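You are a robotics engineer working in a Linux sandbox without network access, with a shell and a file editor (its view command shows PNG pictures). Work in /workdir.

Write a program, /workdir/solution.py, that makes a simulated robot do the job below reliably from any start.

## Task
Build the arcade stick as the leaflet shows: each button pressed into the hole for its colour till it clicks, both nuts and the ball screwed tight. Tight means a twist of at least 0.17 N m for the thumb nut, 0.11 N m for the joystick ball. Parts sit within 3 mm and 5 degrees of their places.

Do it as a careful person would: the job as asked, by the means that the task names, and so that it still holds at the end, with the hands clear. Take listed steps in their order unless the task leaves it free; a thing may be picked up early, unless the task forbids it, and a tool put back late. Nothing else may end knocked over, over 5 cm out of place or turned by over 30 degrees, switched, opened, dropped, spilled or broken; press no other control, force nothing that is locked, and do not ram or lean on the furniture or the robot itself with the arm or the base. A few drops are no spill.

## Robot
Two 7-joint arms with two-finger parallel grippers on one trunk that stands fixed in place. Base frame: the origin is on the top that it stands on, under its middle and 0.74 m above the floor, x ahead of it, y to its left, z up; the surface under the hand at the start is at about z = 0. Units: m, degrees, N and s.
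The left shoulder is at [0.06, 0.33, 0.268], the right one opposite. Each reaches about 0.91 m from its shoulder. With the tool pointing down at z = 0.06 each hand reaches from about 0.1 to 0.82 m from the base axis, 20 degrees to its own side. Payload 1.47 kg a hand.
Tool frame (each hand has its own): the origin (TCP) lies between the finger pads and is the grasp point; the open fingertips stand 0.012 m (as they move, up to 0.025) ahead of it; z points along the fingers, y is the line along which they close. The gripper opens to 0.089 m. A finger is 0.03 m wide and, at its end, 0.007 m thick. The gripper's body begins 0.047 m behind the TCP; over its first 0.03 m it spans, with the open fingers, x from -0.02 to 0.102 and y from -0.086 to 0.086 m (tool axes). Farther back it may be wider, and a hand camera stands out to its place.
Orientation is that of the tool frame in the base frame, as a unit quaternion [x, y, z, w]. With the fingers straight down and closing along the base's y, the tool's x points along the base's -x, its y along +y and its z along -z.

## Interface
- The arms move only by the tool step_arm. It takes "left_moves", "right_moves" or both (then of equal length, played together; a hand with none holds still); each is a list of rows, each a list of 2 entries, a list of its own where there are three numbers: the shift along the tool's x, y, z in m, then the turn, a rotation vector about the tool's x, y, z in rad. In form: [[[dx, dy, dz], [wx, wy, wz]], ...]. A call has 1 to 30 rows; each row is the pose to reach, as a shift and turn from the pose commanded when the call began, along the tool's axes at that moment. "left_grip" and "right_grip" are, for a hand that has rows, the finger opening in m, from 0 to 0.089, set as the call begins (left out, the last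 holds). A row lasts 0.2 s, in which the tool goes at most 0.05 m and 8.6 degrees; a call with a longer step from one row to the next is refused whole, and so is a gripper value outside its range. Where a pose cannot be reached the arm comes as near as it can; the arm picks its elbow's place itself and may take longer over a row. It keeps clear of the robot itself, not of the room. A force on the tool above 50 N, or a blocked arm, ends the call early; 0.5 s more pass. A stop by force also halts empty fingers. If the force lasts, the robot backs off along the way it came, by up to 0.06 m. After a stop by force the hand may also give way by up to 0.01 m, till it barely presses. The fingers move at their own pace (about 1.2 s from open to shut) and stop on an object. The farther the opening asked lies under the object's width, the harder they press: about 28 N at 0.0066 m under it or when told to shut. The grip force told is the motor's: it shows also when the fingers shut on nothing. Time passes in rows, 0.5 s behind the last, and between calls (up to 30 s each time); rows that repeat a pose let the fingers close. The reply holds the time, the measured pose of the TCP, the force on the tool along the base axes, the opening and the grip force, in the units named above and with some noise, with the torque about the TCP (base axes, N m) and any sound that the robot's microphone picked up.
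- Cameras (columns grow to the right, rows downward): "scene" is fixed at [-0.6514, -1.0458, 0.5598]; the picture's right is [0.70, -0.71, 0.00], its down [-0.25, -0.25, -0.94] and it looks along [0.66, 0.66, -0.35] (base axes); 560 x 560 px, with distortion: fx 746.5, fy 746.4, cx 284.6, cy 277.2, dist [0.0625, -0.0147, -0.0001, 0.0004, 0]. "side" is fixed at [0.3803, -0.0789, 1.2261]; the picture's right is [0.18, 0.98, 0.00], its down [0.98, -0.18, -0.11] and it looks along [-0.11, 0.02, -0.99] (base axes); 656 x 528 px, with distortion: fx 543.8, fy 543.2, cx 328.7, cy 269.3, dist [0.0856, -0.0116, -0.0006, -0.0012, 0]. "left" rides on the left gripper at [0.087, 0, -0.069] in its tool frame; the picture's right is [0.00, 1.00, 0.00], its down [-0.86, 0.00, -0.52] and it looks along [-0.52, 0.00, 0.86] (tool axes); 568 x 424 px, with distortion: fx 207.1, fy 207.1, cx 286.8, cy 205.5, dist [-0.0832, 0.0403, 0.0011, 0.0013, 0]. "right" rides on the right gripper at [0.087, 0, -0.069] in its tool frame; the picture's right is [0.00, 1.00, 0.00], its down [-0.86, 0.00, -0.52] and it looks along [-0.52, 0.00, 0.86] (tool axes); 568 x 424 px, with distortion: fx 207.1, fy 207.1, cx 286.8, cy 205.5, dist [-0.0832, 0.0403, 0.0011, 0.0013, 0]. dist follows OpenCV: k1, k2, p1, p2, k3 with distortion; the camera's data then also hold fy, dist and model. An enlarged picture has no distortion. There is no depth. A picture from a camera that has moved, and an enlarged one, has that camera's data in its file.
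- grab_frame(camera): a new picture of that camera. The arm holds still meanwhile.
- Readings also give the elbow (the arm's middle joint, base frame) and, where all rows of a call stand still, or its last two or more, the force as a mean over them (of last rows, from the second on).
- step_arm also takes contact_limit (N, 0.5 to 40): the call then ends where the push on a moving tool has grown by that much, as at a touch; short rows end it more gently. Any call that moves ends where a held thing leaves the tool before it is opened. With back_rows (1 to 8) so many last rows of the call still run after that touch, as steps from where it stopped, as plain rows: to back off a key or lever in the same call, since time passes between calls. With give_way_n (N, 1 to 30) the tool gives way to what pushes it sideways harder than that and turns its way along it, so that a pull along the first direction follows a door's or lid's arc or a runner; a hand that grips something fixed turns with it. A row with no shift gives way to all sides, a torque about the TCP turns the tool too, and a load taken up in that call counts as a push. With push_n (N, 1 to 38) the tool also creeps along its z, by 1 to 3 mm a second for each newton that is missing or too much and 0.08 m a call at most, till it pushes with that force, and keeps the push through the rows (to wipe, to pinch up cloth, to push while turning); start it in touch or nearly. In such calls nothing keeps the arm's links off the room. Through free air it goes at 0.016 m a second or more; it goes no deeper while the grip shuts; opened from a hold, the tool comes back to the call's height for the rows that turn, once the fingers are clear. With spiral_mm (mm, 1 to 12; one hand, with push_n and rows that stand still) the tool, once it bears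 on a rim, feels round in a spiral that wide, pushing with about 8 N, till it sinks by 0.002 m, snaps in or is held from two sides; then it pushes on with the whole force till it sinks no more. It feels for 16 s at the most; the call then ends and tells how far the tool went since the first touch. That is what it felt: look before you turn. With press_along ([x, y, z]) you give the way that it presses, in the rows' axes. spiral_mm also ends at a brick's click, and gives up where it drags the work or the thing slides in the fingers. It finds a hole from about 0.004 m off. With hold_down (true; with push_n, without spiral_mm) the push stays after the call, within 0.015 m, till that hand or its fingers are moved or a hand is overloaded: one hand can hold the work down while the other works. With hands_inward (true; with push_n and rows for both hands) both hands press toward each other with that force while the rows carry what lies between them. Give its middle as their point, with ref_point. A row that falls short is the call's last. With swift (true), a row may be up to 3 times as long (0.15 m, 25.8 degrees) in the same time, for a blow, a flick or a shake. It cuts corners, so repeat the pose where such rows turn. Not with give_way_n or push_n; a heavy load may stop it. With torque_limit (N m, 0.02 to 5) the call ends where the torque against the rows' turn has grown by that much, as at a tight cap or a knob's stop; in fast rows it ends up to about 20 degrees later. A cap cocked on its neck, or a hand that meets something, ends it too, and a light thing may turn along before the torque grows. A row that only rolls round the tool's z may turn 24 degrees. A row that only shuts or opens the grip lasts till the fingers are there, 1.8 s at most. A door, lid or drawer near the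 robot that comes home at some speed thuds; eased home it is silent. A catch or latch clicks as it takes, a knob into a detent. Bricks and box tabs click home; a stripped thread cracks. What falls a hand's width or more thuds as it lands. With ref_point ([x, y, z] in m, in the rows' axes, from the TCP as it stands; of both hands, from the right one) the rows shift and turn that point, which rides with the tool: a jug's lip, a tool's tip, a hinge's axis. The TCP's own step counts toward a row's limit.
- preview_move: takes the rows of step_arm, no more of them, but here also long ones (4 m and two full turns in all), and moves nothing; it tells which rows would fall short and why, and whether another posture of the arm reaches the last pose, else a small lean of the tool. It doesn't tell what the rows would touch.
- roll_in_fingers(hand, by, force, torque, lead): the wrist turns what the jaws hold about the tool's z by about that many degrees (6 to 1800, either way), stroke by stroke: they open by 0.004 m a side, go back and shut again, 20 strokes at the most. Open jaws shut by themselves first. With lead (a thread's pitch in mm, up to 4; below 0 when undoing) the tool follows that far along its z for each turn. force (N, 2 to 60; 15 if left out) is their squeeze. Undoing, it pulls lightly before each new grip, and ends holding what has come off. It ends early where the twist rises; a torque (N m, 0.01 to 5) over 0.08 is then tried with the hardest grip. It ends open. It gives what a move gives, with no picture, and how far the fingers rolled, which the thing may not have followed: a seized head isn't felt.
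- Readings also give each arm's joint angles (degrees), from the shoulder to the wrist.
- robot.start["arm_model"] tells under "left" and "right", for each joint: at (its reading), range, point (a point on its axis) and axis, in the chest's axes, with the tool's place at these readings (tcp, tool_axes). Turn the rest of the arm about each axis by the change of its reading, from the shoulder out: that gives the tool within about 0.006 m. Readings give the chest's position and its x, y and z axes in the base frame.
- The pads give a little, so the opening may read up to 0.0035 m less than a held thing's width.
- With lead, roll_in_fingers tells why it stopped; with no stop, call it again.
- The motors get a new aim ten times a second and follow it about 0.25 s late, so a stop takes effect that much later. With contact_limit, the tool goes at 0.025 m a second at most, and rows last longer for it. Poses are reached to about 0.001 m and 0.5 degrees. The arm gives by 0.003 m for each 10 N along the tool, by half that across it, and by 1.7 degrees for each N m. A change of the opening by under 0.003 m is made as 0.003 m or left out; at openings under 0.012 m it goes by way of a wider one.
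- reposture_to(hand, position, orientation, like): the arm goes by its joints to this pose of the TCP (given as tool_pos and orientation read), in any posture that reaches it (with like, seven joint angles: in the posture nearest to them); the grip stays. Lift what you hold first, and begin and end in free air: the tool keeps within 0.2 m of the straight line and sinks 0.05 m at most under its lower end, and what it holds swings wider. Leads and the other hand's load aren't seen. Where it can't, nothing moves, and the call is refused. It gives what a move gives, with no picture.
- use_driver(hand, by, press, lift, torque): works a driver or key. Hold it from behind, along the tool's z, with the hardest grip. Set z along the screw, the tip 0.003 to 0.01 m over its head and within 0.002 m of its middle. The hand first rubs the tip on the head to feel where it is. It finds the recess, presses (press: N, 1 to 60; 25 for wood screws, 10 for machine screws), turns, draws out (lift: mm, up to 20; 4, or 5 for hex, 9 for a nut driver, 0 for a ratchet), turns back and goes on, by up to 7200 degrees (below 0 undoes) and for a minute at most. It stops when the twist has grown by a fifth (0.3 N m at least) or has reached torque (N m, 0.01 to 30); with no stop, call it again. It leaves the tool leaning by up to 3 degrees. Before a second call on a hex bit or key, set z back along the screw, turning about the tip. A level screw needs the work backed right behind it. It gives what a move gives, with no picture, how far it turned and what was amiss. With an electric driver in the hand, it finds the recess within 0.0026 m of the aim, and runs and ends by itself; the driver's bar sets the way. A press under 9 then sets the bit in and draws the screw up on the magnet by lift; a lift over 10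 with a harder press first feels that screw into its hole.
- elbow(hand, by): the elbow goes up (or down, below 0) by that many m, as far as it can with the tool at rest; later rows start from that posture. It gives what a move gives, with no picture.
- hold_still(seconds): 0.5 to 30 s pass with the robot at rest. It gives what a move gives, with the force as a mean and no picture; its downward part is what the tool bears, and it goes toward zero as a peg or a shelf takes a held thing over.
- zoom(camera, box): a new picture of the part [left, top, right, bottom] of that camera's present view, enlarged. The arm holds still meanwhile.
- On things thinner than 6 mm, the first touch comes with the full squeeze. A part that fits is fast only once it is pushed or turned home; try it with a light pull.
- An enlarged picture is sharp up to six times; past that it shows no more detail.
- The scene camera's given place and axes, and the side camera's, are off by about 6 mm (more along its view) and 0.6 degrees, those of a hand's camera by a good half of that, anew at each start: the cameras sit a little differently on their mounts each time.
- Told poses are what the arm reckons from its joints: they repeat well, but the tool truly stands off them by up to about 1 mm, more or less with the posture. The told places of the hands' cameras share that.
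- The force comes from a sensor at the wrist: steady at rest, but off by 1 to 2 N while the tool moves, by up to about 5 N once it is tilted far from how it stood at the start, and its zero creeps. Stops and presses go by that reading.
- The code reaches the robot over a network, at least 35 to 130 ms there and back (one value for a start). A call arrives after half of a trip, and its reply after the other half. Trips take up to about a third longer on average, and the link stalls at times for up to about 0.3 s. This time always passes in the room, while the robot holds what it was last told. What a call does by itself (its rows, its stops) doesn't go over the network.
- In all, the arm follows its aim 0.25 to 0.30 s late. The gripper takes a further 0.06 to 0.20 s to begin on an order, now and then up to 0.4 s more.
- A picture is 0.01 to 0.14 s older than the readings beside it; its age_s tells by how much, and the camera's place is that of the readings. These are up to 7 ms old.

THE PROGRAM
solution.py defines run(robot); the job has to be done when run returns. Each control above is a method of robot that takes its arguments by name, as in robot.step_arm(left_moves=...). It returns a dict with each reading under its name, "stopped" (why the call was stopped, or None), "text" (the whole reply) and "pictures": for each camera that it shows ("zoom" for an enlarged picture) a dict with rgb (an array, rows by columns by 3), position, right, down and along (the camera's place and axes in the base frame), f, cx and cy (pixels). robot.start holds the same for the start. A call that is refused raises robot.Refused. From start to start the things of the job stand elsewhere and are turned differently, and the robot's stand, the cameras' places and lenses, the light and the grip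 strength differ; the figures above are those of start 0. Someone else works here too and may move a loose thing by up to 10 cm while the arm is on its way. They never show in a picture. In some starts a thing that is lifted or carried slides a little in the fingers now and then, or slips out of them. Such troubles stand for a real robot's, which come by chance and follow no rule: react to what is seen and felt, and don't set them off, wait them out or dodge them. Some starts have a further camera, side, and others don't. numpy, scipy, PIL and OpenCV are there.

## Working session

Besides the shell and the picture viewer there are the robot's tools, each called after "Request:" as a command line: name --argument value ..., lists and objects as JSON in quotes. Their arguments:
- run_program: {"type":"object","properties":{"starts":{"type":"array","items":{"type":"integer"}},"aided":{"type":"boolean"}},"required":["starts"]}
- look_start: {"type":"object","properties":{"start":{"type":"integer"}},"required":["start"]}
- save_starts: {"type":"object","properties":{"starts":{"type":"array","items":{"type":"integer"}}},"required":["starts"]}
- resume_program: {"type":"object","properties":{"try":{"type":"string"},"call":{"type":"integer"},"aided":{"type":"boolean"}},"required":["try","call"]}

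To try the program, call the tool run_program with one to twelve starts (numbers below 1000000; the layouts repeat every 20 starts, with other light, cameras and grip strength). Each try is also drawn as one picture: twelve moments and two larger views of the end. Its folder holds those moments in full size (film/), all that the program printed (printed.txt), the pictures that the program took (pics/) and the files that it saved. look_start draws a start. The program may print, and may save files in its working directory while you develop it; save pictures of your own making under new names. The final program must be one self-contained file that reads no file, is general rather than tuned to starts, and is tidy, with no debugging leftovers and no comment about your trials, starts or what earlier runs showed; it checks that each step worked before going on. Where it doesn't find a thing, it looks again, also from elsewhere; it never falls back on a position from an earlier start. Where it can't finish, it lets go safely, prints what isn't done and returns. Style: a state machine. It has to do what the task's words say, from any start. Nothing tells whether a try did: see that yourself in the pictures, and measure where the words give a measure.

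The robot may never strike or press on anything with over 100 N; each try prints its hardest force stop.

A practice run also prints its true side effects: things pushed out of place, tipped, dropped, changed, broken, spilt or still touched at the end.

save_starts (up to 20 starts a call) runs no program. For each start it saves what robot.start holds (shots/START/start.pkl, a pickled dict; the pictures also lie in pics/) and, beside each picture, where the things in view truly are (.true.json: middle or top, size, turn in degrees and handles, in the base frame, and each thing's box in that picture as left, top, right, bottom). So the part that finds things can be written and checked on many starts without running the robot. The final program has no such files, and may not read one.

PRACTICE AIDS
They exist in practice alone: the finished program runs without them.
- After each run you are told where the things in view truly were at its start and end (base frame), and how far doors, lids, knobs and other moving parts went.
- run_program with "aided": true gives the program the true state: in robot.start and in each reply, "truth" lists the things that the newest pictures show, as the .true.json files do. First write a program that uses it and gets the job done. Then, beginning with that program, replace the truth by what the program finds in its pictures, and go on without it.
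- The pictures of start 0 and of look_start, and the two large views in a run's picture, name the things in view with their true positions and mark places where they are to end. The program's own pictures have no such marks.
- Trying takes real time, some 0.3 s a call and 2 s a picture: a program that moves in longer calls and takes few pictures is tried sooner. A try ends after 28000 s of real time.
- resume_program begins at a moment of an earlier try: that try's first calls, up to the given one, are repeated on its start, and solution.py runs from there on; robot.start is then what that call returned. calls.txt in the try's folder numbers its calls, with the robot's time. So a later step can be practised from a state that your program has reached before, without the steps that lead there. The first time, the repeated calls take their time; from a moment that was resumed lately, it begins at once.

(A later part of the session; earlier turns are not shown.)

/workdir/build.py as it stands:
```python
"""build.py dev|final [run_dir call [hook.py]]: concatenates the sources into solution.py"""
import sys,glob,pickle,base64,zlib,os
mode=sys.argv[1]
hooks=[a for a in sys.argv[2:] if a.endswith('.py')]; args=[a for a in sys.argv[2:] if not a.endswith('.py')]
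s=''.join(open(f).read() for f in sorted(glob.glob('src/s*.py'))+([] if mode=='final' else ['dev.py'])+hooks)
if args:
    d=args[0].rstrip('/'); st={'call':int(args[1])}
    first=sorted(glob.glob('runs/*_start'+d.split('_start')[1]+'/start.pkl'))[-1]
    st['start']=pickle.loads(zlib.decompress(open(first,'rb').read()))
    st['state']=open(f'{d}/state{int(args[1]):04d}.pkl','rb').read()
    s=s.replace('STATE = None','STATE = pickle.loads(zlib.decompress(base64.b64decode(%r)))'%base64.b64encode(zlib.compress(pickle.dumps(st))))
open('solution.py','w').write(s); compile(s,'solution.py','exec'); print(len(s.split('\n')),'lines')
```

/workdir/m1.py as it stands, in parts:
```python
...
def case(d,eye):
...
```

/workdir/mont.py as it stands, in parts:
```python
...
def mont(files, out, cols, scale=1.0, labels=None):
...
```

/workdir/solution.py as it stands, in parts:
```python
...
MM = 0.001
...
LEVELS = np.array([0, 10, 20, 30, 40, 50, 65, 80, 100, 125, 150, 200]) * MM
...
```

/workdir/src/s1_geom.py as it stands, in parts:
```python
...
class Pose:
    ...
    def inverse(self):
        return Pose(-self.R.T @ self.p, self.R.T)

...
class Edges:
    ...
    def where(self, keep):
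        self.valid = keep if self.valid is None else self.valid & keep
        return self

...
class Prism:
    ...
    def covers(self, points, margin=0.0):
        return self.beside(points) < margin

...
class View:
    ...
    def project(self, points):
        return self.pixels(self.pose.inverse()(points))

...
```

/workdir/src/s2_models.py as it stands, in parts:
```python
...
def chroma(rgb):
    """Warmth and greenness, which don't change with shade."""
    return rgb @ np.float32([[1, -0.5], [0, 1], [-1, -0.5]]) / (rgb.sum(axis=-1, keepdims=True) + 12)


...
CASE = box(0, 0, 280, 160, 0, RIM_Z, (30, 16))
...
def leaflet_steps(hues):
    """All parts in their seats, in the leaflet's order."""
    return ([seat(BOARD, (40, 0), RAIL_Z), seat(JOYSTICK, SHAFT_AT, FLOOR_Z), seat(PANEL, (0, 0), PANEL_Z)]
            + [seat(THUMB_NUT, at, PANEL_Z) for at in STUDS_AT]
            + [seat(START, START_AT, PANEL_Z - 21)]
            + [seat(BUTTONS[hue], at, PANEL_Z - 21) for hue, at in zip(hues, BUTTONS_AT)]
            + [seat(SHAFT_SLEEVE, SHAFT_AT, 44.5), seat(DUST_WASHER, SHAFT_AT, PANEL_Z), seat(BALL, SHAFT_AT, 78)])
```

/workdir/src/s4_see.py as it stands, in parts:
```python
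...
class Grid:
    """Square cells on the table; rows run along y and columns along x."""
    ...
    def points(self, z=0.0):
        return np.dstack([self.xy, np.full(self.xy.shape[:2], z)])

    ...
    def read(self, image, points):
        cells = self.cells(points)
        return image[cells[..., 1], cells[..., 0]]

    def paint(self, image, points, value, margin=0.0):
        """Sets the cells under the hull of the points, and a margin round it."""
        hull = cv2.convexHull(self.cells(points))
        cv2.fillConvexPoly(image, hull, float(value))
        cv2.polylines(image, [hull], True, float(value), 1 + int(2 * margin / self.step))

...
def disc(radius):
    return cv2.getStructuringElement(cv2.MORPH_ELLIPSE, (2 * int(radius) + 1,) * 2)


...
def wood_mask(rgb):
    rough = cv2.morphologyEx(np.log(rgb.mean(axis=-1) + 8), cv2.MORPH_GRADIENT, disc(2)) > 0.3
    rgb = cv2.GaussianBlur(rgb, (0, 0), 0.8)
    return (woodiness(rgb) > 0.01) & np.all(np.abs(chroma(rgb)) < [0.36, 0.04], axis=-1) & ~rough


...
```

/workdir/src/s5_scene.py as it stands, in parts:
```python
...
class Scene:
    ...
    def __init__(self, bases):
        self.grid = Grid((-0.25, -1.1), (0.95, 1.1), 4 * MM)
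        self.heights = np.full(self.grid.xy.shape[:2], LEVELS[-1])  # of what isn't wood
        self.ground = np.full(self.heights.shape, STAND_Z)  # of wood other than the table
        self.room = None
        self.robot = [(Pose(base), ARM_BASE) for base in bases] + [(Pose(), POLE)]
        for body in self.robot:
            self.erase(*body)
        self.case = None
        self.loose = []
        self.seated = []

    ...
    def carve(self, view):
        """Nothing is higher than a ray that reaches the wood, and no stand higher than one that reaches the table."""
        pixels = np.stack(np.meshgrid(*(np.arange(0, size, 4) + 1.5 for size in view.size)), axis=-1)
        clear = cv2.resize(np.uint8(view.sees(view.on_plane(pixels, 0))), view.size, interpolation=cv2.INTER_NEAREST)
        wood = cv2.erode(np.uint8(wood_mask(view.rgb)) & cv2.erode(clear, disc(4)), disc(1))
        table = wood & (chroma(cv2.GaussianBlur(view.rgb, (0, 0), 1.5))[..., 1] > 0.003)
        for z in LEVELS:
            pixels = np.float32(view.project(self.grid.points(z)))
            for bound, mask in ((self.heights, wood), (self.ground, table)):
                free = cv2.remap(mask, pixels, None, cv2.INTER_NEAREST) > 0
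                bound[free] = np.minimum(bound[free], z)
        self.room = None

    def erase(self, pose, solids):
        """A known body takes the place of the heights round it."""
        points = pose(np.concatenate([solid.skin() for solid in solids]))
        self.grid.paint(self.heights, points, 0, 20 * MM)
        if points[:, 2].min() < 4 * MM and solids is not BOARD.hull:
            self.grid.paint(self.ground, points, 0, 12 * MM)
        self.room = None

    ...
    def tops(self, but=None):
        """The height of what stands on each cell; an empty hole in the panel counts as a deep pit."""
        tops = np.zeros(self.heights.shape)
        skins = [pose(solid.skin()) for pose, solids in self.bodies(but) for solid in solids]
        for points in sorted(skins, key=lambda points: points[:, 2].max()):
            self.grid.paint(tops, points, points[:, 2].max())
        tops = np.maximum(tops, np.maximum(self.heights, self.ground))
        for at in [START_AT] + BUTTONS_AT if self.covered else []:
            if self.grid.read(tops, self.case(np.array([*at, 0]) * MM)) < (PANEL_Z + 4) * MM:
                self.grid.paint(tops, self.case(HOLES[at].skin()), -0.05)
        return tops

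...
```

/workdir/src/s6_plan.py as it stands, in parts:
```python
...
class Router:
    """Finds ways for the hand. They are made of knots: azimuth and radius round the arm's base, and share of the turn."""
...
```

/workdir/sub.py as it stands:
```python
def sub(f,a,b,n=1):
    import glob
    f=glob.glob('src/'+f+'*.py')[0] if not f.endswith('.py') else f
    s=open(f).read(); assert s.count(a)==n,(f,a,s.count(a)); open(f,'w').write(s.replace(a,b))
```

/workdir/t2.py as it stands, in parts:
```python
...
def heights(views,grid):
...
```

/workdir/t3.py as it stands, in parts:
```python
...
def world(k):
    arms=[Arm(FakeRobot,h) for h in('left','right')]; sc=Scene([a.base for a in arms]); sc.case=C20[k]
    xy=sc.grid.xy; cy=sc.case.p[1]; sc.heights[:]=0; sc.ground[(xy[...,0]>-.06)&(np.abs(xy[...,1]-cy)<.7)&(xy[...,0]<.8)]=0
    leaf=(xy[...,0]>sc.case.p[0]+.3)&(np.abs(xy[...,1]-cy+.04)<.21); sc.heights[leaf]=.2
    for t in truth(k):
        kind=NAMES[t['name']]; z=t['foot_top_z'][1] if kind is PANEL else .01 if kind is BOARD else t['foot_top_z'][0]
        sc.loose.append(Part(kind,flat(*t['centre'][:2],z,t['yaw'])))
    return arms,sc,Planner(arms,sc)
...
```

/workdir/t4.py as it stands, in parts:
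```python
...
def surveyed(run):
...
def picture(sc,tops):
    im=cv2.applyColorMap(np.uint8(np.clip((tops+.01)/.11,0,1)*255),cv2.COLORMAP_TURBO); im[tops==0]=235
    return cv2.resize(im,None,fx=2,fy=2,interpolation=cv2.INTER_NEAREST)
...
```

View /workdir/my/a.png

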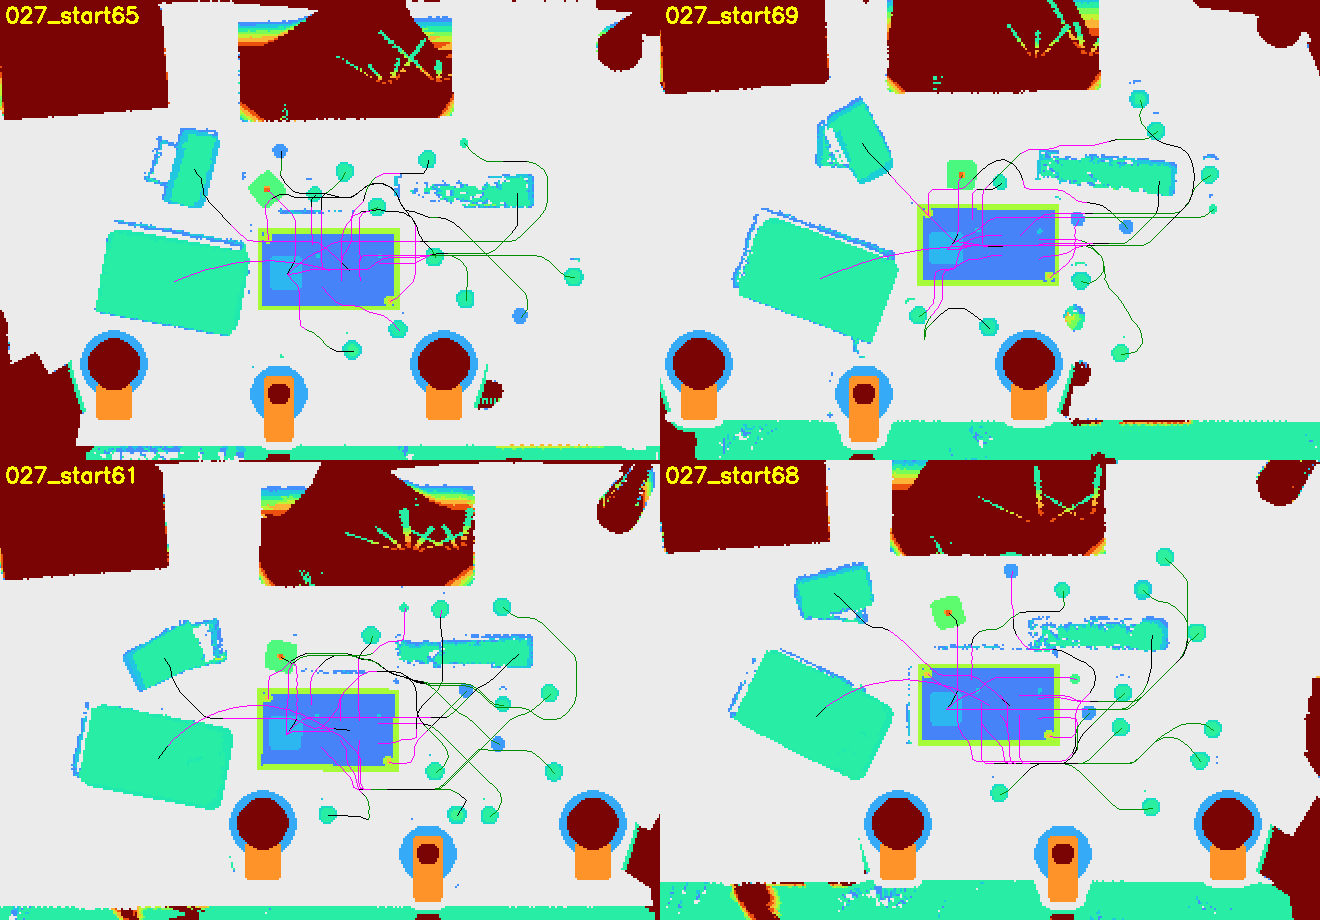

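```bash
cd /workdir && python3 - <<'EOF'
from sub import sub
sub('s5','''        self.ground = np.full(self.heights.shape, STAND_Z)  # of wood other than the table
''','''        self.votes = np.zeros(self.heights.shape)  # above 0 where the wood is the table's, not a stand's
''')
sub('s5','''        """Nothing is higher than a ray that reaches the wood, and no stand higher than one that reaches the table."""''',
'''        """Nothing is higher than a ray that reaches the wood. The stands' wood is redder than the table's."""''')
sub('s5','''        table = wood & (chroma(cv2.GaussianBlur(view.rgb, (0, 0), 1.5))[..., 1] > 0.003)
        for z in LEVELS:
            pixels = np.float32(view.project(self.grid.points(z)))
            for bound, mask in ((self.heights, wood), (self.ground, table)):
                free = cv2.remap(mask, pixels, None, cv2.INTER_NEAREST) > 0
                bound[free] = np.minimum(bound[free], z)
''','''        vote = wood * np.clip((chroma(cv2.GaussianBlur(view.rgb, (0, 0), 1.5))[..., 1] - 0.002) / 0.005, -1, 1)
        for z in LEVELS[::-1]:
            pixels = np.float32(view.project(self.grid.points(z)))
            free = cv2.remap(wood, pixels, None, cv2.INTER_NEAREST) > 0
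            self.heights[free] = np.minimum(self.heights[free], z)
        self.votes += cv2.remap(vote, pixels, None, cv2.INTER_NEAREST)
''')
sub('s5','self.grid.paint(self.ground, points, 0, 12 * MM)','self.grid.paint(self.votes, points, 10, 14 * MM)')
sub('s5','''        tops = np.maximum(tops, np.maximum(self.heights, self.ground))
''','''        unknown = np.maximum(self.heights, STAND_Z * (self.votes <= 0))
        tops = np.maximum(tops, cv2.morphologyEx(unknown, cv2.MORPH_OPEN, np.ones((3, 3))))
''')
sub('t3.py','sc.ground[(xy[...,0]>-.06)&(np.abs(xy[...,1]-cy)<.7)&(xy[...,0]<.8)]=0','sc.votes[(xy[...,0]>-.06)&(np.abs(xy[...,1]-cy)<.7)&(xy[...,0]<.8)]=1')
EOF
python3 t4.py 027_start65 027_start69 027_start66 027_start71
```

```text
027_start65 0.2s boa:46/0.0/68 joy:13/0.2/51 pan:17/0.0/102 thu:40/0.3/65 thu:44/0.3/65 sta:8/0.2/55 ora:26/0.3/64 tea:23/0.2/60 whi:20/0.1/64 pur:26/0.7/60 tea:45/0.2/51 tea:28/0.2/64 pur:23/0.2/108 ora:23/0.4/64 NONE sle:56/0.1/91 was:35/0.2/92 bal:20/0.4/91
027_start69 0.2s boa:25/0.0/68 joy:22/0.1/51 pan:18/0.0/102 thu:32/0.1/65 thu:26/0.0/65 sta:14/0.1/55 ora:31/0.3/108 tea:19/0.1/91 whi:35/0.5/60 pur:22/0.5/64 NONE pur:18/0.1/31 pur:17/0.2/64 NONE whi:36/0.7/68 sle:36/0.5/92 was:32/0.2/92 bal:45/0.4/91
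027_start66 0.2s boa:44/0.0/65 joy:30/0.3/51 pan:28/0.0/98 thu:38/0.1/65 thu:25/0.1/129 sta:33/0.5/55 ora:24/0.3/64 tea:27/0.3/58 whi:27/0.3/64 pur:21/0.7/60 tea:15/0.9/14 tea:32/0.3/60 pur:26/0.4/60 ora:23/0.3/108 whi:18/0.3/64 sle:32/0.2/91 was:35/0.2/92 bal:32/0.4/91
027_start71 0.2s boa:29/0.0/65 joy:16/0.2/51 pan:20/0.0/98 thu:28/0.1/65 thu:18/0.2/65 sta:29/0.3/108 ora:42/0.6/64 tea:38/0.5/60 whi:31/0.7/64 pur:26/0.7/64 tea:46/0.3/64 pur:26/0.2/66 ora:23/0.1/108 whi:9/0.9/14 whi:30/0.6/64 sle:20/0.0/91 was:33/0.2/92 bal:50/0.3/91
```

View /workdir/my/a.png

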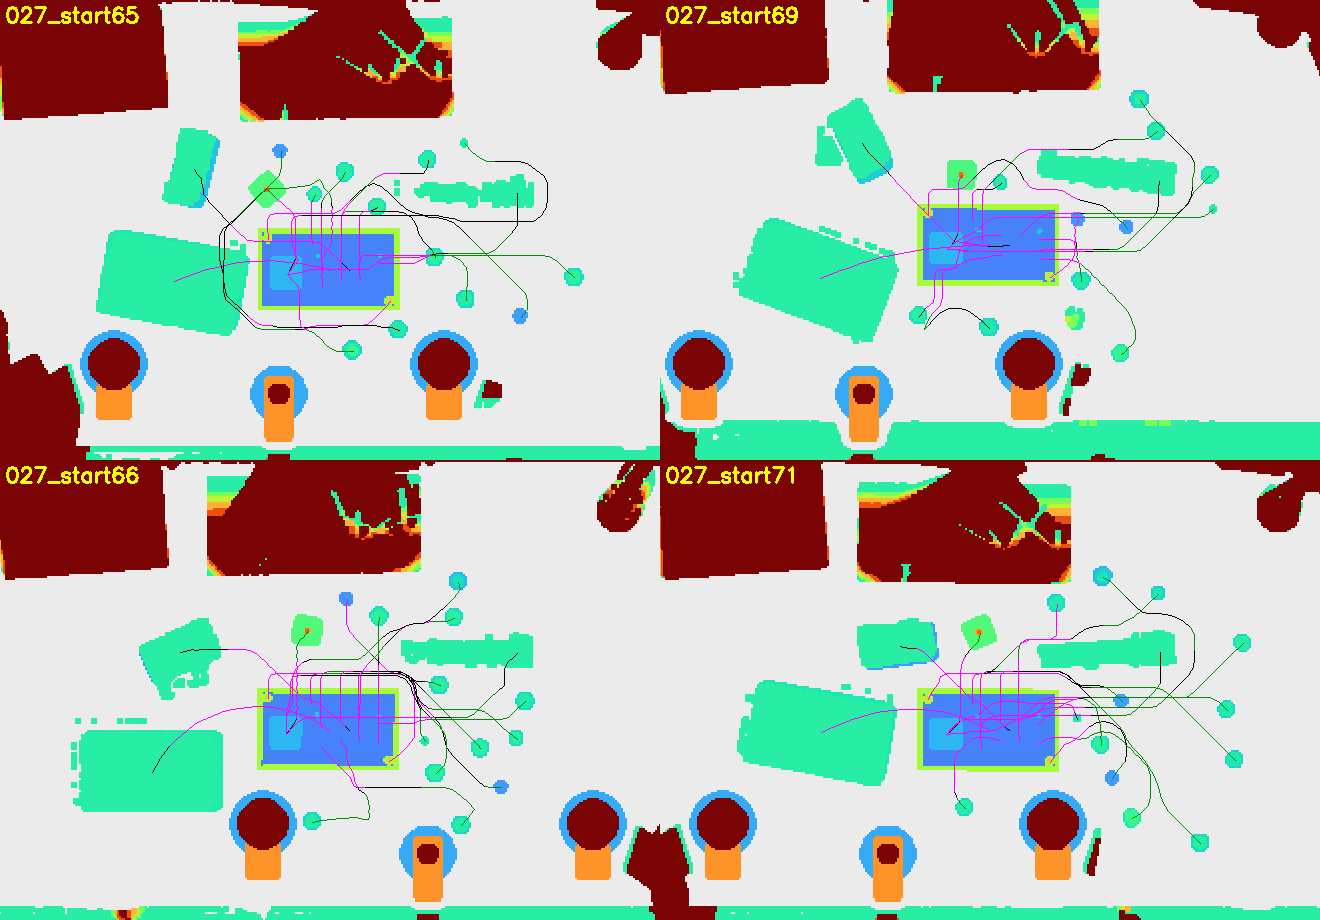

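```bash
cd /workdir && cat > t1.py <<'EOF'
exec(open('t4.py').read().split("if __name__")[0])
ims=[]
for run in ('027_start65','027_start69','027_start61'):
    arms,sc,pl,views=surveyed(run)
    g=Grid(sc.case.p+[-.1,-.5,0],sc.case.p+[.3,.45,0],2*MM); G=[];B=[]
    for v in views:
        rgb,seen=g.picture(v,0.); w=wood_mask(rgb)&seen
        gr=chroma(cv2.GaussianBlur(rgb,(0,0),1.))[...,1]; lv=np.log(rgb.mean(-1)+8)
        top=cv2.morphologyEx(cv2.medianBlur(np.float32(np.where(w,lv,0)),5),cv2.MORPH_CLOSE,disc(25))
        G.append(np.where(w,gr,np.nan)); B.append(np.where(w,top-lv,np.nan))
    import warnings; warnings.simplefilter('ignore')
    Gm=np.nanmedian(G,0); Bm=np.nanmedian(B,0); print(run,np.nanpercentile(Gm,[1,5,10,25,50,75]).round(4),[round(float(np.nanmedian(x)),4) for x in G if np.isfinite(x).sum()>500])
    for M,lo,hi in ((Gm,-.015,.025),(Bm,0,.8)):
        im=cv2.applyColorMap(np.uint8(np.clip(np.nan_to_num((M-lo)/(hi-lo)),0,1)*255),cv2.COLORMAP_TURBO); im[np.isnan(M)]=255
        ims.append(np.ascontiguousarray(np.rot90(im)[:,::-1]))
mont(ims,'my/a.png',2,1.3)
# what lifts to 108
arms,sc,pl,views=surveyed('027_start71'); ro=Router(pl); st=leaflet_steps(['orange','teal','grey','purple','teal','purple','orange','grey'])
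for s in st[:5]:
    sc.loose.remove(next(p for p in sc.loose if p.kind is s.kind)); sc.seated.append(s)
T=sc.tops(); print(np.unique((T[CASE.covers(sc.case.inverse()(sc.grid.points()))]*1e3).round(),return_counts=True))
EOF
python3 t1.py
```

```text
027_start65 [-0.0024  0.003   0.0105  0.0135  0.0157  0.0178] [0.0168, 0.0168, 0.0165, 0.0162, 0.0149, 0.0164, 0.0176, 0.0176, 0.0155, 0.0157, 0.0153, 0.0155, 0.0164]
027_start69 [-0.0049  0.0001  0.0093  0.0126  0.015   0.0167] [0.016, 0.0158, 0.0161, 0.0157, 0.0151, 0.0148, 0.0151, 0.0154, 0.0151, 0.0157, 0.0149, 0.0143]
027_start61 [-0.0048  0.0002  0.0095  0.0123  0.0143  0.0164] [0.016, 0.0151, 0.0147, 0.0157, 0.0155, 0.0152, 0.0143, 0.0141, 0.0142, 0.0142, 0.0137, 0.0126]
(array([-50.,  46.,  50.,  63.,  77.,  86.]), array([ 511,   10, 2186,   84,    3,    6]))
```

View /workdir/my/a.png

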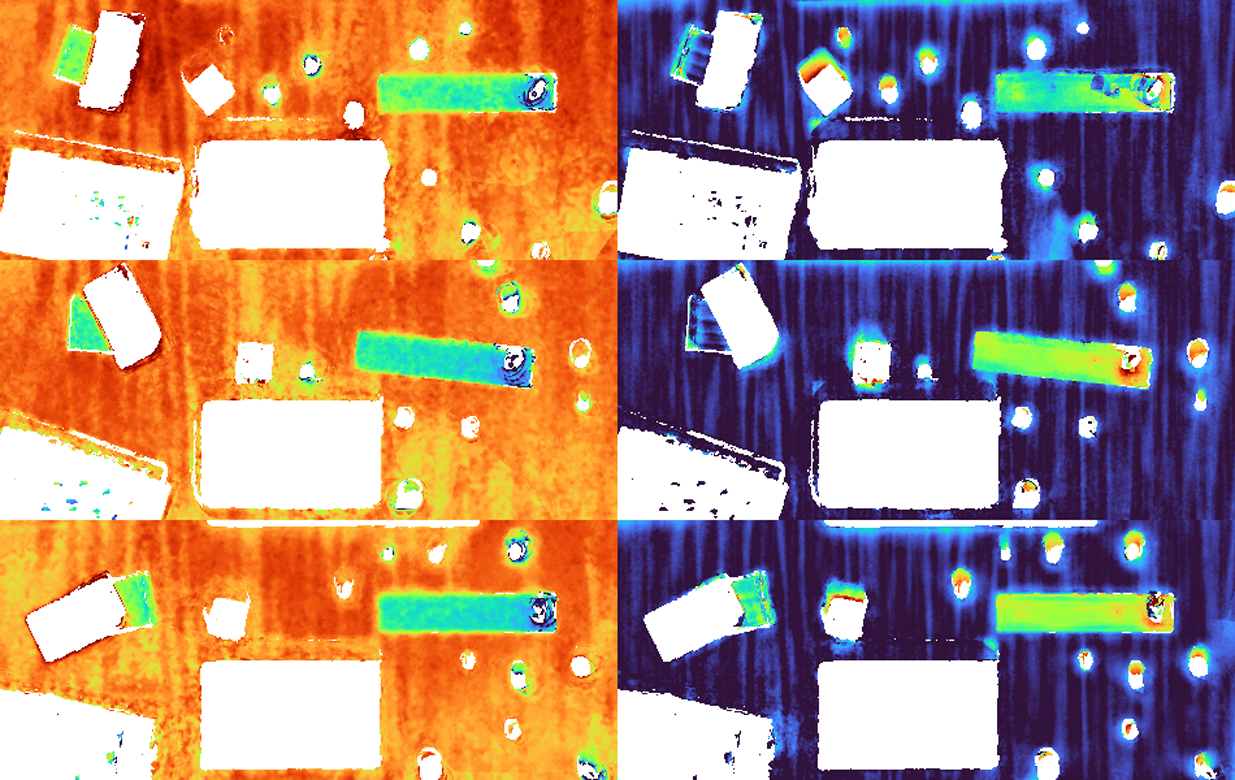

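```bash
cd /workdir && python3 - <<'EOF'
from sub import sub
sub('s5','[..., 1] - 0.002) / 0.005, -1, 1)','[..., 1] - 0.007) / 0.005, -1, 1)')
sub('s6','cover = disc((radius + 18 * MM) / self.grid.step)','cover = disc((max(radius, 22 * MM) + 20 * MM) / self.grid.step)')
sub('s6','disc(0.11 / self.grid.step)','disc(0.13 / self.grid.step)')
EOF
python3 t4.py 027_start65 027_start69 027_start66 027_start71; python3 build.py dev
```

```text
027_start65 0.2s boa:46/0.0/68 joy:13/0.2/51 pan:17/0.0/102 thu:42/0.4/65 thu:36/0.2/65 sta:8/0.2/55 ora:26/0.3/64 tea:24/0.4/60 whi:12/0.2/64 pur:26/0.7/60 tea:26/0.3/68 tea:28/0.2/64 pur:25/0.2/64 ora:23/0.4/64 NONE sle:53/0.6/91 was:35/0.3/92 bal:22/0.3/91
027_start69 0.2s boa:25/0.0/68 joy:22/0.1/51 pan:18/0.0/102 thu:32/0.1/65 thu:24/0.1/65 sta:13/0.5/55 ora:31/0.3/64 tea:18/0.1/91 whi:36/0.7/60 pur:22/0.5/64 NONE pur:18/0.1/27 pur:12/0.2/64 NONE whi:36/0.7/68 sle:35/0.5/92 was:32/0.2/92 bal:46/0.5/91
027_start66 0.2s boa:44/0.0/65 joy:30/0.3/51 pan:28/0.0/98 thu:42/0.3/65 thu:28/0.1/129 sta:36/0.6/55 ora:26/0.4/64 tea:28/0.4/58 whi:19/0.5/64 pur:21/0.7/60 tea:15/0.9/14 tea:32/0.4/60 pur:31/0.5/64 ora:47/0.8/64 whi:18/0.3/64 sle:38/0.1/91 was:35/0.2/92 bal:33/0.4/91
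027_start71 0.2s boa:29/0.0/65 joy:16/0.2/51 pan:20/0.0/98 thu:29/0.1/65 thu:20/0.5/65 sta:46/0.7/55 ora:43/0.6/64 tea:33/0.6/60 whi:31/0.7/64 pur:26/0.7/64 tea:50/0.3/64 pur:28/0.2/64 ora:27/0.0/108 whi:9/0.9/14 whi:32/0.4/64 sle:21/0.0/91 was:34/0.2/92 bal:51/0.5/91
2395 lines
```

Request:
run_program --starts '[81,85]'

```text
start 81: the program ran to its end; ended at 1186 s after 748 calls; force stops 0; side effects: none; picture: runs/030_start81/film.png
truly, at the start (base frame, m): circuit board middle [0.395, 0.528, 0.016], turned 116.0 degrees; joystick unit middle [0.397, 0.295, 0.039], turned -102.0 degrees; button panel middle [0.195, 0.543, 0.026], turned -101.0 degrees; shaft sleeve middle [0.494, 0.052, 0.015], turned 29.0 degrees; dust washer middle [0.404, -0.175, 0.019], turned -90.0 degrees; thumb nut middle [0.328, -0.072, 0.007], turned 164.0 degrees; thumb nut middle [0.223, -0.137, 0.007], turned 16.0 degrees; orange arcade button middle [0.498, -0.144, 0.015], turned -11.0 degrees; teal arcade button middle [0.323, -0.243, 0.015], turned -108.0 degrees; white arcade button middle [0.493, -0.021, 0.015], turned -106.0 degrees; purple arcade button middle [0.08, -0.121, 0.015], turned 80.0 degrees; teal arcade button middle [0.166, -0.013, 0.015], turned 29.0 degrees; purple arcade button middle [0.079, 0.202, 0.015], turned 8.0 degrees; orange arcade button middle [0.165, -0.251, 0.015], turned -162.0 degrees; white arcade button middle [0.438, 0.118, 0.015], turned 109.0 degrees; start button middle [0.301, -0.148, 0.015], turned 133.0 degrees
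truly, at the end (base frame, m): circuit board middle [0.256, 0.153, 0.018], turned -87.0 degrees; joystick unit middle [0.241, 0.277, 0.047], turned 93.0 degrees; button panel middle [0.254, 0.194, 0.048], turned -87.0 degrees; shaft sleeve middle [0.494, 0.052, 0.015], turned 29.0 degrees; dust washer middle [0.404, -0.175, 0.019], turned -90.0 degrees; thumb nut middle [0.309, 0.318, 0.057], turned -75.0 degrees; thumb nut middle [0.199, 0.067, 0.057], turned 125.0 degrees; orange arcade button middle [0.258, 0.209, 0.046], turned 130.0 degrees; teal arcade button middle [0.218, 0.207, 0.046], turned 135.0 degrees; white arcade button middle [0.493, -0.021, 0.015], turned -106.0 degrees; purple arcade button middle [0.274, 0.096, 0.046], turned 84.0 degrees; teal arcade button middle [0.275, 0.172, 0.046], turned 92.0 degrees; purple arcade button middle [0.114, -0.06, 0.016], turned -177.0 degrees; orange arcade button middle [0.165, -0.251, 0.015], turned -162.0 degrees; white arcade button middle [0.278, 0.134, 0.046], turned 127.0 degrees; start button middle [0.304, 0.231, 0.046], turned -168.0 degrees
APPROACH: the left arm finds no way to its place
CARRY: the right hand was stopped short: stopped in row 12 (right hand): the held thing left the tool; the commanded pose is now the measured one
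LOCATE: the orange button is not where it was
CARRY: the left hand was stopped short: stopped in row 7 (left hand): the held thing left the tool; the commanded pose is now the measured one
PICK: the purple button does not come up
CARRY: the left hand was stopped short: stopped in row 5 (left hand): the held thing left the tool; the commanded pose is now the measured one
LOCATE: the left hand was stopped short: stopped in row 2 (left hand): the force on the tool changed by as much as was asked; the commanded pose now lies on the row's line, as far along as the tool got
LOCATE: the left hand was stopped short: stopped in row 2 (left hand): the force on the tool changed by as much as was asked; the commanded pose now lies on the row's line, as far along as the tool got
LOCATE: the left hand was stopped short: stopped in row 2 (left hand): the force on the tool changed by as much as was asked; the commanded pose now lies on the row's line, as far along as the tool got
LOCATE: the left hand was stopped short: stopped in row 2 (left hand): the force on the tool changed by as much as was asked; the commanded pose now lies on the row's line, as far along as the tool got
LOCATE: the left hand was stopped short: stopped in row 2 (left hand): the force on the tool changed by as much as was asked; the commanded pose now lies on the row's line, as far along as the tool got
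LOCATE: the purple button is not where it was
PICK: the fingers met something on their way to the purple button
PICK: the fingers met something on their way to the purple button
Not done: purple button, orange button, white button, sleeve, washer, ball
calls 748 time 1186s cpu 156s hues ['orange', 'teal', 'grey', 'purple', 'teal', 'purple', 'orange', 'grey']

start 85: the program ran to its end; ended at 444 s after 356 calls; force stops 0; side effects: none; picture: runs/030_start85/film.png
truly, at the start (base frame, m): circuit board middle [0.448, 0.174, 0.018], turned 166.0 degrees; joystick unit middle [0.407, 0.025, 0.039], turned 130.0 degrees; button panel middle [0.225, 0.211, 0.026], turned -100.0 degrees; shaft sleeve middle [0.503, -0.367, 0.015], turned -168.0 degrees; dust washer middle [0.404, -0.475, 0.019], turned -90.0 degrees; thumb nut middle [0.156, -0.484, 0.007], turned 28.0 degrees; thumb nut middle [0.484, -0.001, 0.007], turned -60.0 degrees; orange arcade button middle [0.445, -0.131, 0.015], turned 175.0 degrees; teal arcade button middle [0.375, -0.195, 0.015], turned -122.0 degrees; white arcade button middle [0.275, -0.311, 0.015], turned 132.0 degrees; purple arcade button middle [0.234, -0.59, 0.015], turned 36.0 degrees; teal arcade button middle [0.13, -0.239, 0.015], turned 89.0 degrees; purple arcade button middle [0.469, -0.296, 0.015], turned 174.0 degrees; orange arcade button middle [0.19, -0.375, 0.015], turned 162.0 degrees; white arcade button middle [-0.009, -0.427, 0.015], turned 128.0 degrees; start button middle [0.4, -0.071, 0.015], turned 77.0 degrees
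truly, at the end (base frame, m): circuit board middle [0.249, -0.14, 0.018], turned -90.0 degrees; joystick unit middle [0.241, -0.016, 0.047], turned 180.0 degrees; button panel middle [0.25, -0.101, 0.056], turned -89.0 degrees; shaft sleeve middle [0.503, -0.367, 0.015], turned -168.0 degrees; dust washer middle [0.404, -0.475, 0.019], turned -90.0 degrees; thumb nut middle [0.156, -0.484, 0.007], turned 28.0 degrees; thumb nut middle [0.484, -0.001, 0.007], turned -60.0 degrees; orange arcade button middle [0.445, -0.131, 0.015], turned 175.0 degrees; teal arcade button middle [0.375, -0.195, 0.015], turned -122.0 degrees; white arcade button middle [0.275, -0.311, 0.015], turned 132.0 degrees; purple arcade button middle [0.234, -0.59, 0.015], turned 36.0 degrees; teal arcade button middle [0.13, -0.239, 0.015], turned 89.0 degrees; purple arcade button middle [0.469, -0.296, 0.015], turned 174.0 degrees; orange arcade button middle [0.19, -0.375, 0.015], turned 162.0 degrees; white arcade button middle [-0.009, -0.427, 0.015], turned 128.0 degrees; start button middle [0.4, -0.071, 0.015], turned 77.0 degrees
PICK: the board has left the fingers
INSERT: the panel stands 8.7 mm over its seat
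ALIGN: the panel has left the fingers
INSERT: the panel stands 8.6 mm over its seat
ALIGN: the panel has left the fingers
INSERT: the panel stands 8.9 mm over its seat
INSERT: the panel stands 15.3 mm over its seat
INSERT: the panel stands 8.8 mm over its seat
INSERT: the panel stands 14.3 mm over its seat
ALIGN: the right hand was stopped short: stopped in row 4 (right hand): the held thing left the tool; the commanded pose is now the measured one
INSERT: the panel stands 15.0 mm over its seat
ALIGN: the panel has left the fingers
Not done: panel, thumb nut, thumb nut, start button, orange button, teal button, white button, purple button, teal button, purple button, orange button, white button, sleeve, washer, ball
calls 356 time 444s cpu 69s hues ['orange', 'teal', 'grey', 'purple', 'teal', 'purple', 'orange', 'grey']
```

```bash
cd /workdir && grep -n "TROUBLE\|== APPROACH" runs/030_start85/log.txt | cut -c1-170 | head -20; python3 - <<'EOF'
L=open('/workdir/runs/030_start85/log.txt').read().split('\n')
import re
a=next(i for i,l in enumerate(L) if l.startswith('== APPROACH') and 'panel' in l)
print(L[a][:40])
EOF
```

```text
121:== APPROACH after #93 board left cost 1.2 seats True swing 0.0 from [446.1 171.   10.9] yaw 165.9 tilt 10.8 to [ 249.2 -140.2   11. ] yaw -90.6 tilt 0.0
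139:!! TROUBLE pick the board has left the fingers
154:== APPROACH after #113 board left cost 1.2 seats True swing 0.0 from [445.5 171.8  11.7] yaw 165.7 tilt 10.9 to [ 249.2 -140.2   11. ] yaw -90.6 tilt 0.0
193:== APPROACH after #137 joystick right cost 0.3 seats True swing 0.0 from [409.   21.7  -2.2] yaw -140.6 tilt 0.0 to [240.5 -14.7   8.7] yaw -89.6 tilt 0.0
233:== APPROACH after #163 panel right cost 2.6 seats True swing 0 from [227.3 210.5  27.4] yaw -100.5 tilt 0.0 to [249.  -99.9  50. ] yaw -90.4 tilt 0.0
275:!! TROUBLE insert the panel stands 8.7 mm over its seat
280:!! TROUBLE align the panel has left the fingers
298:== APPROACH after #205 panel left cost 2.0 seats True swing 0 from [ 253.9 -103.4   57.9] yaw -92.1 tilt 3.0 to [ 250.1 -101.6   49.5] yaw -90.4 tilt 0.0
333:!! TROUBLE insert the panel stands 8.6 mm over its seat
338:!! TROUBLE align the panel has left the fingers
353:== APPROACH after #238 panel left cost 2.1 seats True swing 0 from [ 248.2 -106.3   64.3] yaw -90.6 tilt 0.0 to [ 250.1 -101.6   49.5] yaw -90.4 tilt 0.0
389:!! TROUBLE insert the panel stands 8.9 mm over its seat
403:!! TROUBLE insert the panel stands 15.3 mm over its seat
417:!! TROUBLE insert the panel stands 8.8 mm over its seat
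438:== APPROACH after #290 panel right cost 2.5 seats True swing 0 from [ 245.3 -107.    66.6] yaw -91.5 tilt 0.0 to [ 250.1 -101.6   49.5] yaw -90.4 tilt 0.0
475:!! TROUBLE insert the panel stands 14.3 mm over its seat
484:!! TROUBLE align the right hand was stopped short: stopped in row 4 (right hand): the held thing left the tool; the commanded pose is now the measured one
501:== APPROACH after #330 panel right cost 2.7 seats True swing 0 from [ 226.9 -103.7   57.7] yaw -105.2 tilt 3.1 to [ 250.1 -101.6   49.5] yaw -90.4 tilt 0.0
534:!! TROUBLE insert the panel stands 15.0 mm over its seat
539:!! TROUBLE align the panel has left the fingers
== APPROACH after #163 panel right cost 
```

View /workdir/runs/030_start85/film.png

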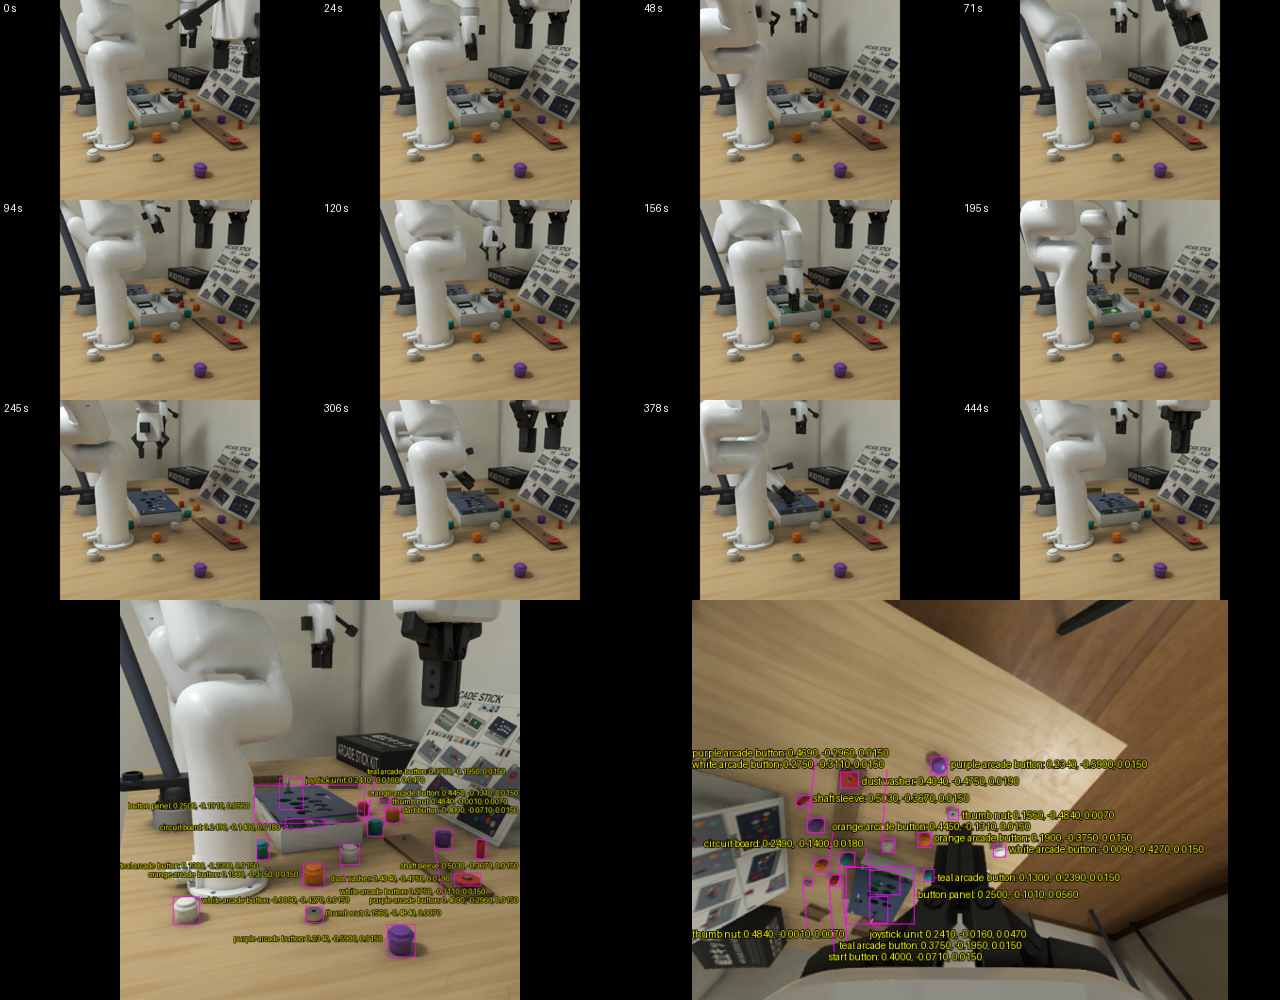

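```bash
cd /workdir && sed -n '128,139p;233,345p' runs/030_start85/log.txt | grep -v -E "^#[0-9]+ (prev|grab|zoom) [lr]$" | cut -c1-190; grep -h "measure_mount\|measure_case" runs/030_start85/log.txt | head -12
```

```text
>>  fit locate board [447.1 172.6  12.1] yaw 166.0 tilt 11.5 moved [-0.5 -1.6  1.5] sup 0.96 n 117
>>  fit locate board [447.1 172.6  12.1] yaw -14.0 tilt 11.6 moved [0.5 1.6 1.5] sup 0.77 n 94
#100 110s step l lim=8 p 448.8,178.6,75.3 q 14,6,3,139,18,38,-102 F 0,-1,-0 w 52.0/0 
>>  fit locate board [447.1 172.6  12.2] yaw 166.0 tilt 11.5 moved [-0.   0.   0.1] sup 0.94 n 225
== PICK after #101 
#102 112s step l lim=6 p 448.9,178.1,40.2 q 14,11,4,139,20,32,-104 F 0,-0,0 w 52.0/0 
#103 114s step l grip=0.0 p 448.9,178.2,40.4 q 14,11,4,139,20,32,-104 F 0,0,0 w 32.0/28 
#104 115s step l lim=12 p 448.7,177.8,52.1 q 14,9,3,139,20,34,-103 F 0,-0,-0 w 7.1/4 
!! TROUBLE pick the board has left the fingers
== APPROACH after #163 panel right cost 2.6 seats True swing 0 from [227.3 210.5  27.4] yaw -100.5 tilt 0.0 to [249.  -99.9  50. ] yaw -90.4 tilt 0.0
#165 198s step r  p 241.8,-14.7,199.6 q 48,-19,11,140,4,58,-34 F 0,0,0 w 66.5/0 
#166 200s step r grip=0.071 p 242.2,-14.0,199.6 q 48,-19,11,140,4,58,-34 F 0,-0,0 w 71.6/0 
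#167 203s repo r  p 246.7,-124.5,199.9 q 26,-10,-3,137,28,89,-148 F -0,0,-0 w 71.6/0 
#169 205s step r  p 246.1,-124.5,135.8 q 26,-3,-2,141,29,79,-153 F -0,0,0 w 71.6/0 
>>  fit measure_case case [ 250.1 -101.6   -0.5] yaw -90.4 tilt 0.0 moved [ 1.7  1.1 -0.5] sup 0.97 n 119
#172 206s step r  p 246.8,-124.1,200.3 q 26,-10,-3,137,28,89,-148 F -1,0,0 w 71.6/0 
#173 209s repo r  p 184.9,70.4,199.7 q 39,-2,13,132,49,70,-126 F -0,-0,-0 w 71.6/0 
#175 212s step r  p 219.9,186.5,104.2 q 44,28,16,110,47,57,-125 F 0,0,0 w 71.6/0 
== LOCATE after #175 
>>  fit locate panel [226.4 210.4  28.1] yaw -100.5 tilt 0.0 moved [ 0.3 -0.9  0.6] sup 0.88 n 227
>>  fit locate panel [226.2 209.8  27.3] yaw 79.5 tilt 0.0 moved [-0.9  1.  -0.1] sup 0.22 n 67
#178 216s step r lim=8 p 219.5,186.6,69.8 q 44,32,16,110,48,54,-128 F -0,0,0 w 71.6/0 
>>  fit locate panel [226.3 210.6  28. ] yaw -100.5 tilt 0.0 moved [-0.2 -0.1 -0. ] sup 0.85 n 422
== PICK after #179 
#180 218s step r lim=6 p 219.8,186.2,44.8 q 43,35,16,110,48,52,-130 F -1,0,0 w 71.6/0 
#181 220s step r grip=0.0 p 218.7,187.8,47.0 q 44,35,16,110,48,52,-129 F -2,0,6 w 52.0/26 
#182 221s step r lim=12 p 219.5,186.0,56.4 q 43,33,17,110,48,52,-129 F -0,0,-2 w 51.7/25 
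>>  fit measure_grip panel [227.8 209.2  36.6] yaw -100.6 tilt 0.4 moved [ 0.4  1.6 -3.7] sup 0.91 n 171
== CARRY after #183 
#185 227s step r  p 246.2,-126.8,117.4 q 21,-0,3,142,30,77,-155 F -0,0,-2 w 51.7/25 
== ALIGN after #185 
#186 228s step r  p 246.2,-126.8,117.3 q 21,-0,3,142,30,77,-155 F -0,0,-2 w 51.7/25 
>>  fit measure_grip panel [ 250.4 -102.3   97.7] yaw -90.6 tilt 0.2 moved [-0.1  0.2  0.1] sup 0.93 n 175
#188 229s step r  p 246.0,-126.6,114.9 q 21,0,3,142,30,76,-155 F -0,0,-2 w 51.7/25 
#189 230s step r  p 246.1,-126.4,85.0 q 22,5,3,143,31,71,-157 F -0,0,-2 w 51.7/25 
>>  fit measure_grip panel [ 250.4 -102.2   65.4] yaw -90.6 tilt 0.2 moved [ 0.3  0.1 -0.1] sup 0.89 n 168
#191 232s step r  p 246.0,-125.5,83.4 q 22,5,3,143,31,71,-158 F -1,-0,-1 w 51.7/24 
== INSERT after #191 
#192 233s step r lim=5 p 246.2,-125.8,77.7 q 22,6,3,143,31,70,-158 F 0,1,-1 w 50.3/21 stopped in row 1 (right hand): TOUCH
!! TROUBLE insert the panel stands 8.7 mm over its seat
== RECOVER after #192 foot [-0.1  0.3  8.7]
#193 235s step r lim=12 p 245.9,-125.9,102.5 q 21,2,3,143,30,74,-156 F -0,-0,0 w 36.4/1 stopped in row 2 (right hand): the held thing left the tool
== ALIGN after #193 
#194 236s step r  p 245.5,-125.8,117.5 q 21,-0,3,142,30,76,-155 F -0,-0,0 w 0.0/22 
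!! TROUBLE align the panel has left the fingers
== RECOVER after #194 foot [-0.1 -0.4 48.5]
#195 238s step r grip=0.068 p 245.5,-125.7,117.3 q 21,-0,3,142,30,76,-155 F -0,-0,0 w 67.7/0 
#196 239s step r  p 245.9,-126.0,140.6 q 21,-4,3,141,29,80,-154 F -0,0,0 w 67.7/0 
== SEARCH after #196 
#198 241s step r  p 245.8,-126.0,200.3 q 20,-10,2,137,28,90,-149 F -0,0,-0 w 67.7/0 
#199 245s repo r  p 249.3,-101.6,250.2 q 51,-36,-0,145,-0,71,0 F 0,0,-0 w 67.7/0 
>>  fit notice_plates panel [ 253.9 -103.4   57.9] yaw -92.1 tilt 3.0 moved [ 0.3  0.2 -0.1] sup 0.82 n 312
>>  fit notice_plates panel [ 254.1 -103.4   57.4] yaw 87.9 tilt 3.0 moved [-0.2 -0.3 -0.6] sup 0.28 n 106
>>  add panel [ 253.9 -103.4   57.9] yaw -92.1 tilt 3.0
== CHOOSE after #205 
== APPROACH after #205 panel left cost 2.0 seats True swing 0 from [ 253.9 -103.4   57.9] yaw -92.1 tilt 3.0 to [ 250.1 -101.6   49.5] yaw -90.4 tilt 0.0
#206 256s repo r  p 220.2,-674.7,330.0 q -66,-19,1,120,0,80,-0 F 0,0,-0 w 67.7/0 
#207 258s step l grip=0.071 p 439.3,350.6,329.6 q -2,-19,-0,120,-0,80,0 F -0,0,0 w 70.7/0 
#208 261s repo l  p 214.0,-60.7,200.2 q 81,-16,3,148,-61,46,106 F 1,-2,2 w 70.7/0 
#210 263s step l  p 240.8,-125.3,132.1 q 77,6,3,136,-73,41,117 F 0,-2,2 w 70.7/0 
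== LOCATE after #210 
>>  fit locate panel [ 253.5 -102.7   58.2] yaw -91.3 tilt 3.0 moved [-0.7 -0.4  0.3] sup 0.94 n 256
>>  fit locate panel [ 253.7 -105.7   55.9] yaw 89.4 tilt 4.6 moved [-2.4  0.1 -1.8] sup 0.28 n 66
#214 267s step l lim=8 p 240.1,-124.6,98.2 q 77,11,3,135,-77,40,124 F 0,-2,3 w 70.7/0 
>>  fit locate panel [ 253.4 -102.7   58.1] yaw -91.3 tilt 3.0 moved [-0.  -0.1 -0.1] sup 0.93 n 499
== PICK after #215 
#216 269s step l lim=6 p 240.5,-124.4,72.8 q 77,14,3,134,-81,39,129 F 0,-2,2 w 70.7/0 
#217 271s step l grip=0.0 p 240.2,-123.9,74.2 q 77,14,3,134,-81,39,128 F 0,-2,5 w 52.9/28 
#218 272s step l lim=12 p 240.1,-123.9,84.8 q 76,12,3,135,-79,39,126 F 0,-2,1 w 52.9/27 
>>  fit measure_grip panel [ 251.9 -102.8   68.8] yaw -90.9 tilt 3.0 moved [ 0.8 -1.3 -0.9] sup 0.84 n 198
== CARRY after #219 
#221 275s step l  p 237.8,-122.1,114.1 q 76,7,4,137,-78,40,126 F 0,-2,1 w 52.9/26 
== ALIGN after #221 
#222 276s step l  p 237.9,-122.1,114.1 q 76,7,4,137,-78,40,126 F 1,-2,1 w 52.9/27 
>>  fit measure_grip panel [ 249.5 -101.3   97. ] yaw -90.2 tilt 0.1 moved [-0.4  0.1 -0. ] sup 0.94 n 221
#224 277s step l  p 238.2,-121.9,112.8 q 76,8,4,137,-78,39,126 F 0,-2,1 w 52.9/26 
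#225 279s step l  p 238.4,-122.1,82.9 q 76,12,3,136,-83,39,132 F 0,-2,1 w 52.9/27 
>>  fit measure_grip panel [ 249.9 -101.5   65.2] yaw -90.2 tilt 0.0 moved [ 0.2 -0.1 -0.6] sup 0.87 n 204
#227 280s step l  p 238.6,-122.4,81.6 q 76,12,3,136,-83,39,132 F 0,-1,3 w 52.9/26 
== INSERT after #227 
#228 281s step l lim=5 p 238.8,-122.4,75.7 q 76,13,4,136,-84,39,134 F 0,-2,3 w 52.0/24 stopped in row 1 (left hand): TOUCH
!! TROUBLE insert the panel stands 8.6 mm over its seat
== RECOVER after #228 foot [0.2 0.3 8.6]
#229 283s step l lim=12 p 238.6,-122.4,112.0 q 75,8,4,137,-78,40,127 F 1,-2,2 w 39.3/1 stopped in row 2 (left hand): the held thing left the tool
== ALIGN after #229 
#230 284s step l  p 238.6,-122.2,114.9 q 75,7,4,137,-78,40,126 F 0,-2,2 w 0.0/21 
!! TROUBLE align the panel has left the fingers
== RECOVER after #230 foot [ 0.1  0.1 47.7]
#231 287s step l grip=0.068 p 238.6,-122.2,114.7 q 75,7,4,137,-78,40,126 F 0,-3,2 w 67.7/0 
#232 288s step l  p 238.5,-122.3,139.9 q 75,4,5,137,-74,40,121 F 0,-2,2 w 67.7/0 
== SEARCH after #232 
#234 290s step l  p 214.0,-61.0,199.8 q 77,-17,7,149,-61,44,109 F 0,-3,2 w 67.7/0 
#235 293s repo l  p 250.3,-101.1,249.7 q 69,-0,-3,114,0,67,0 F -0,1,-0 w 67.7/0 
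>>  fit measure_mount case [ 248.7 -100.     0. ] yaw -89.7 tilt 0.0 moved [-0.   0.1  0. ] sup 0.93 n 1525
>>  fit measure_mount case [ 249.6 -100.2    0. ] yaw -90.6 tilt 0.0 moved [-0.  -0.1  0. ] sup 0.93 n 1523
>>  fit measure_case case [249.1 -99.7   0.7] yaw -89.6 tilt 0.0 moved [-0.6 -0.6  0.7] sup 0.82 n 152
>>  fit measure_case case [249.  -99.9   0. ] yaw -90.4 tilt 0.0 moved [ 0.3 -0.1  0. ] sup 0.88 n 110
>>  fit measure_case case [ 250.1 -101.6   -0.5] yaw -90.4 tilt 0.0 moved [ 1.7  1.1 -0.5] sup 0.97 n 119
```

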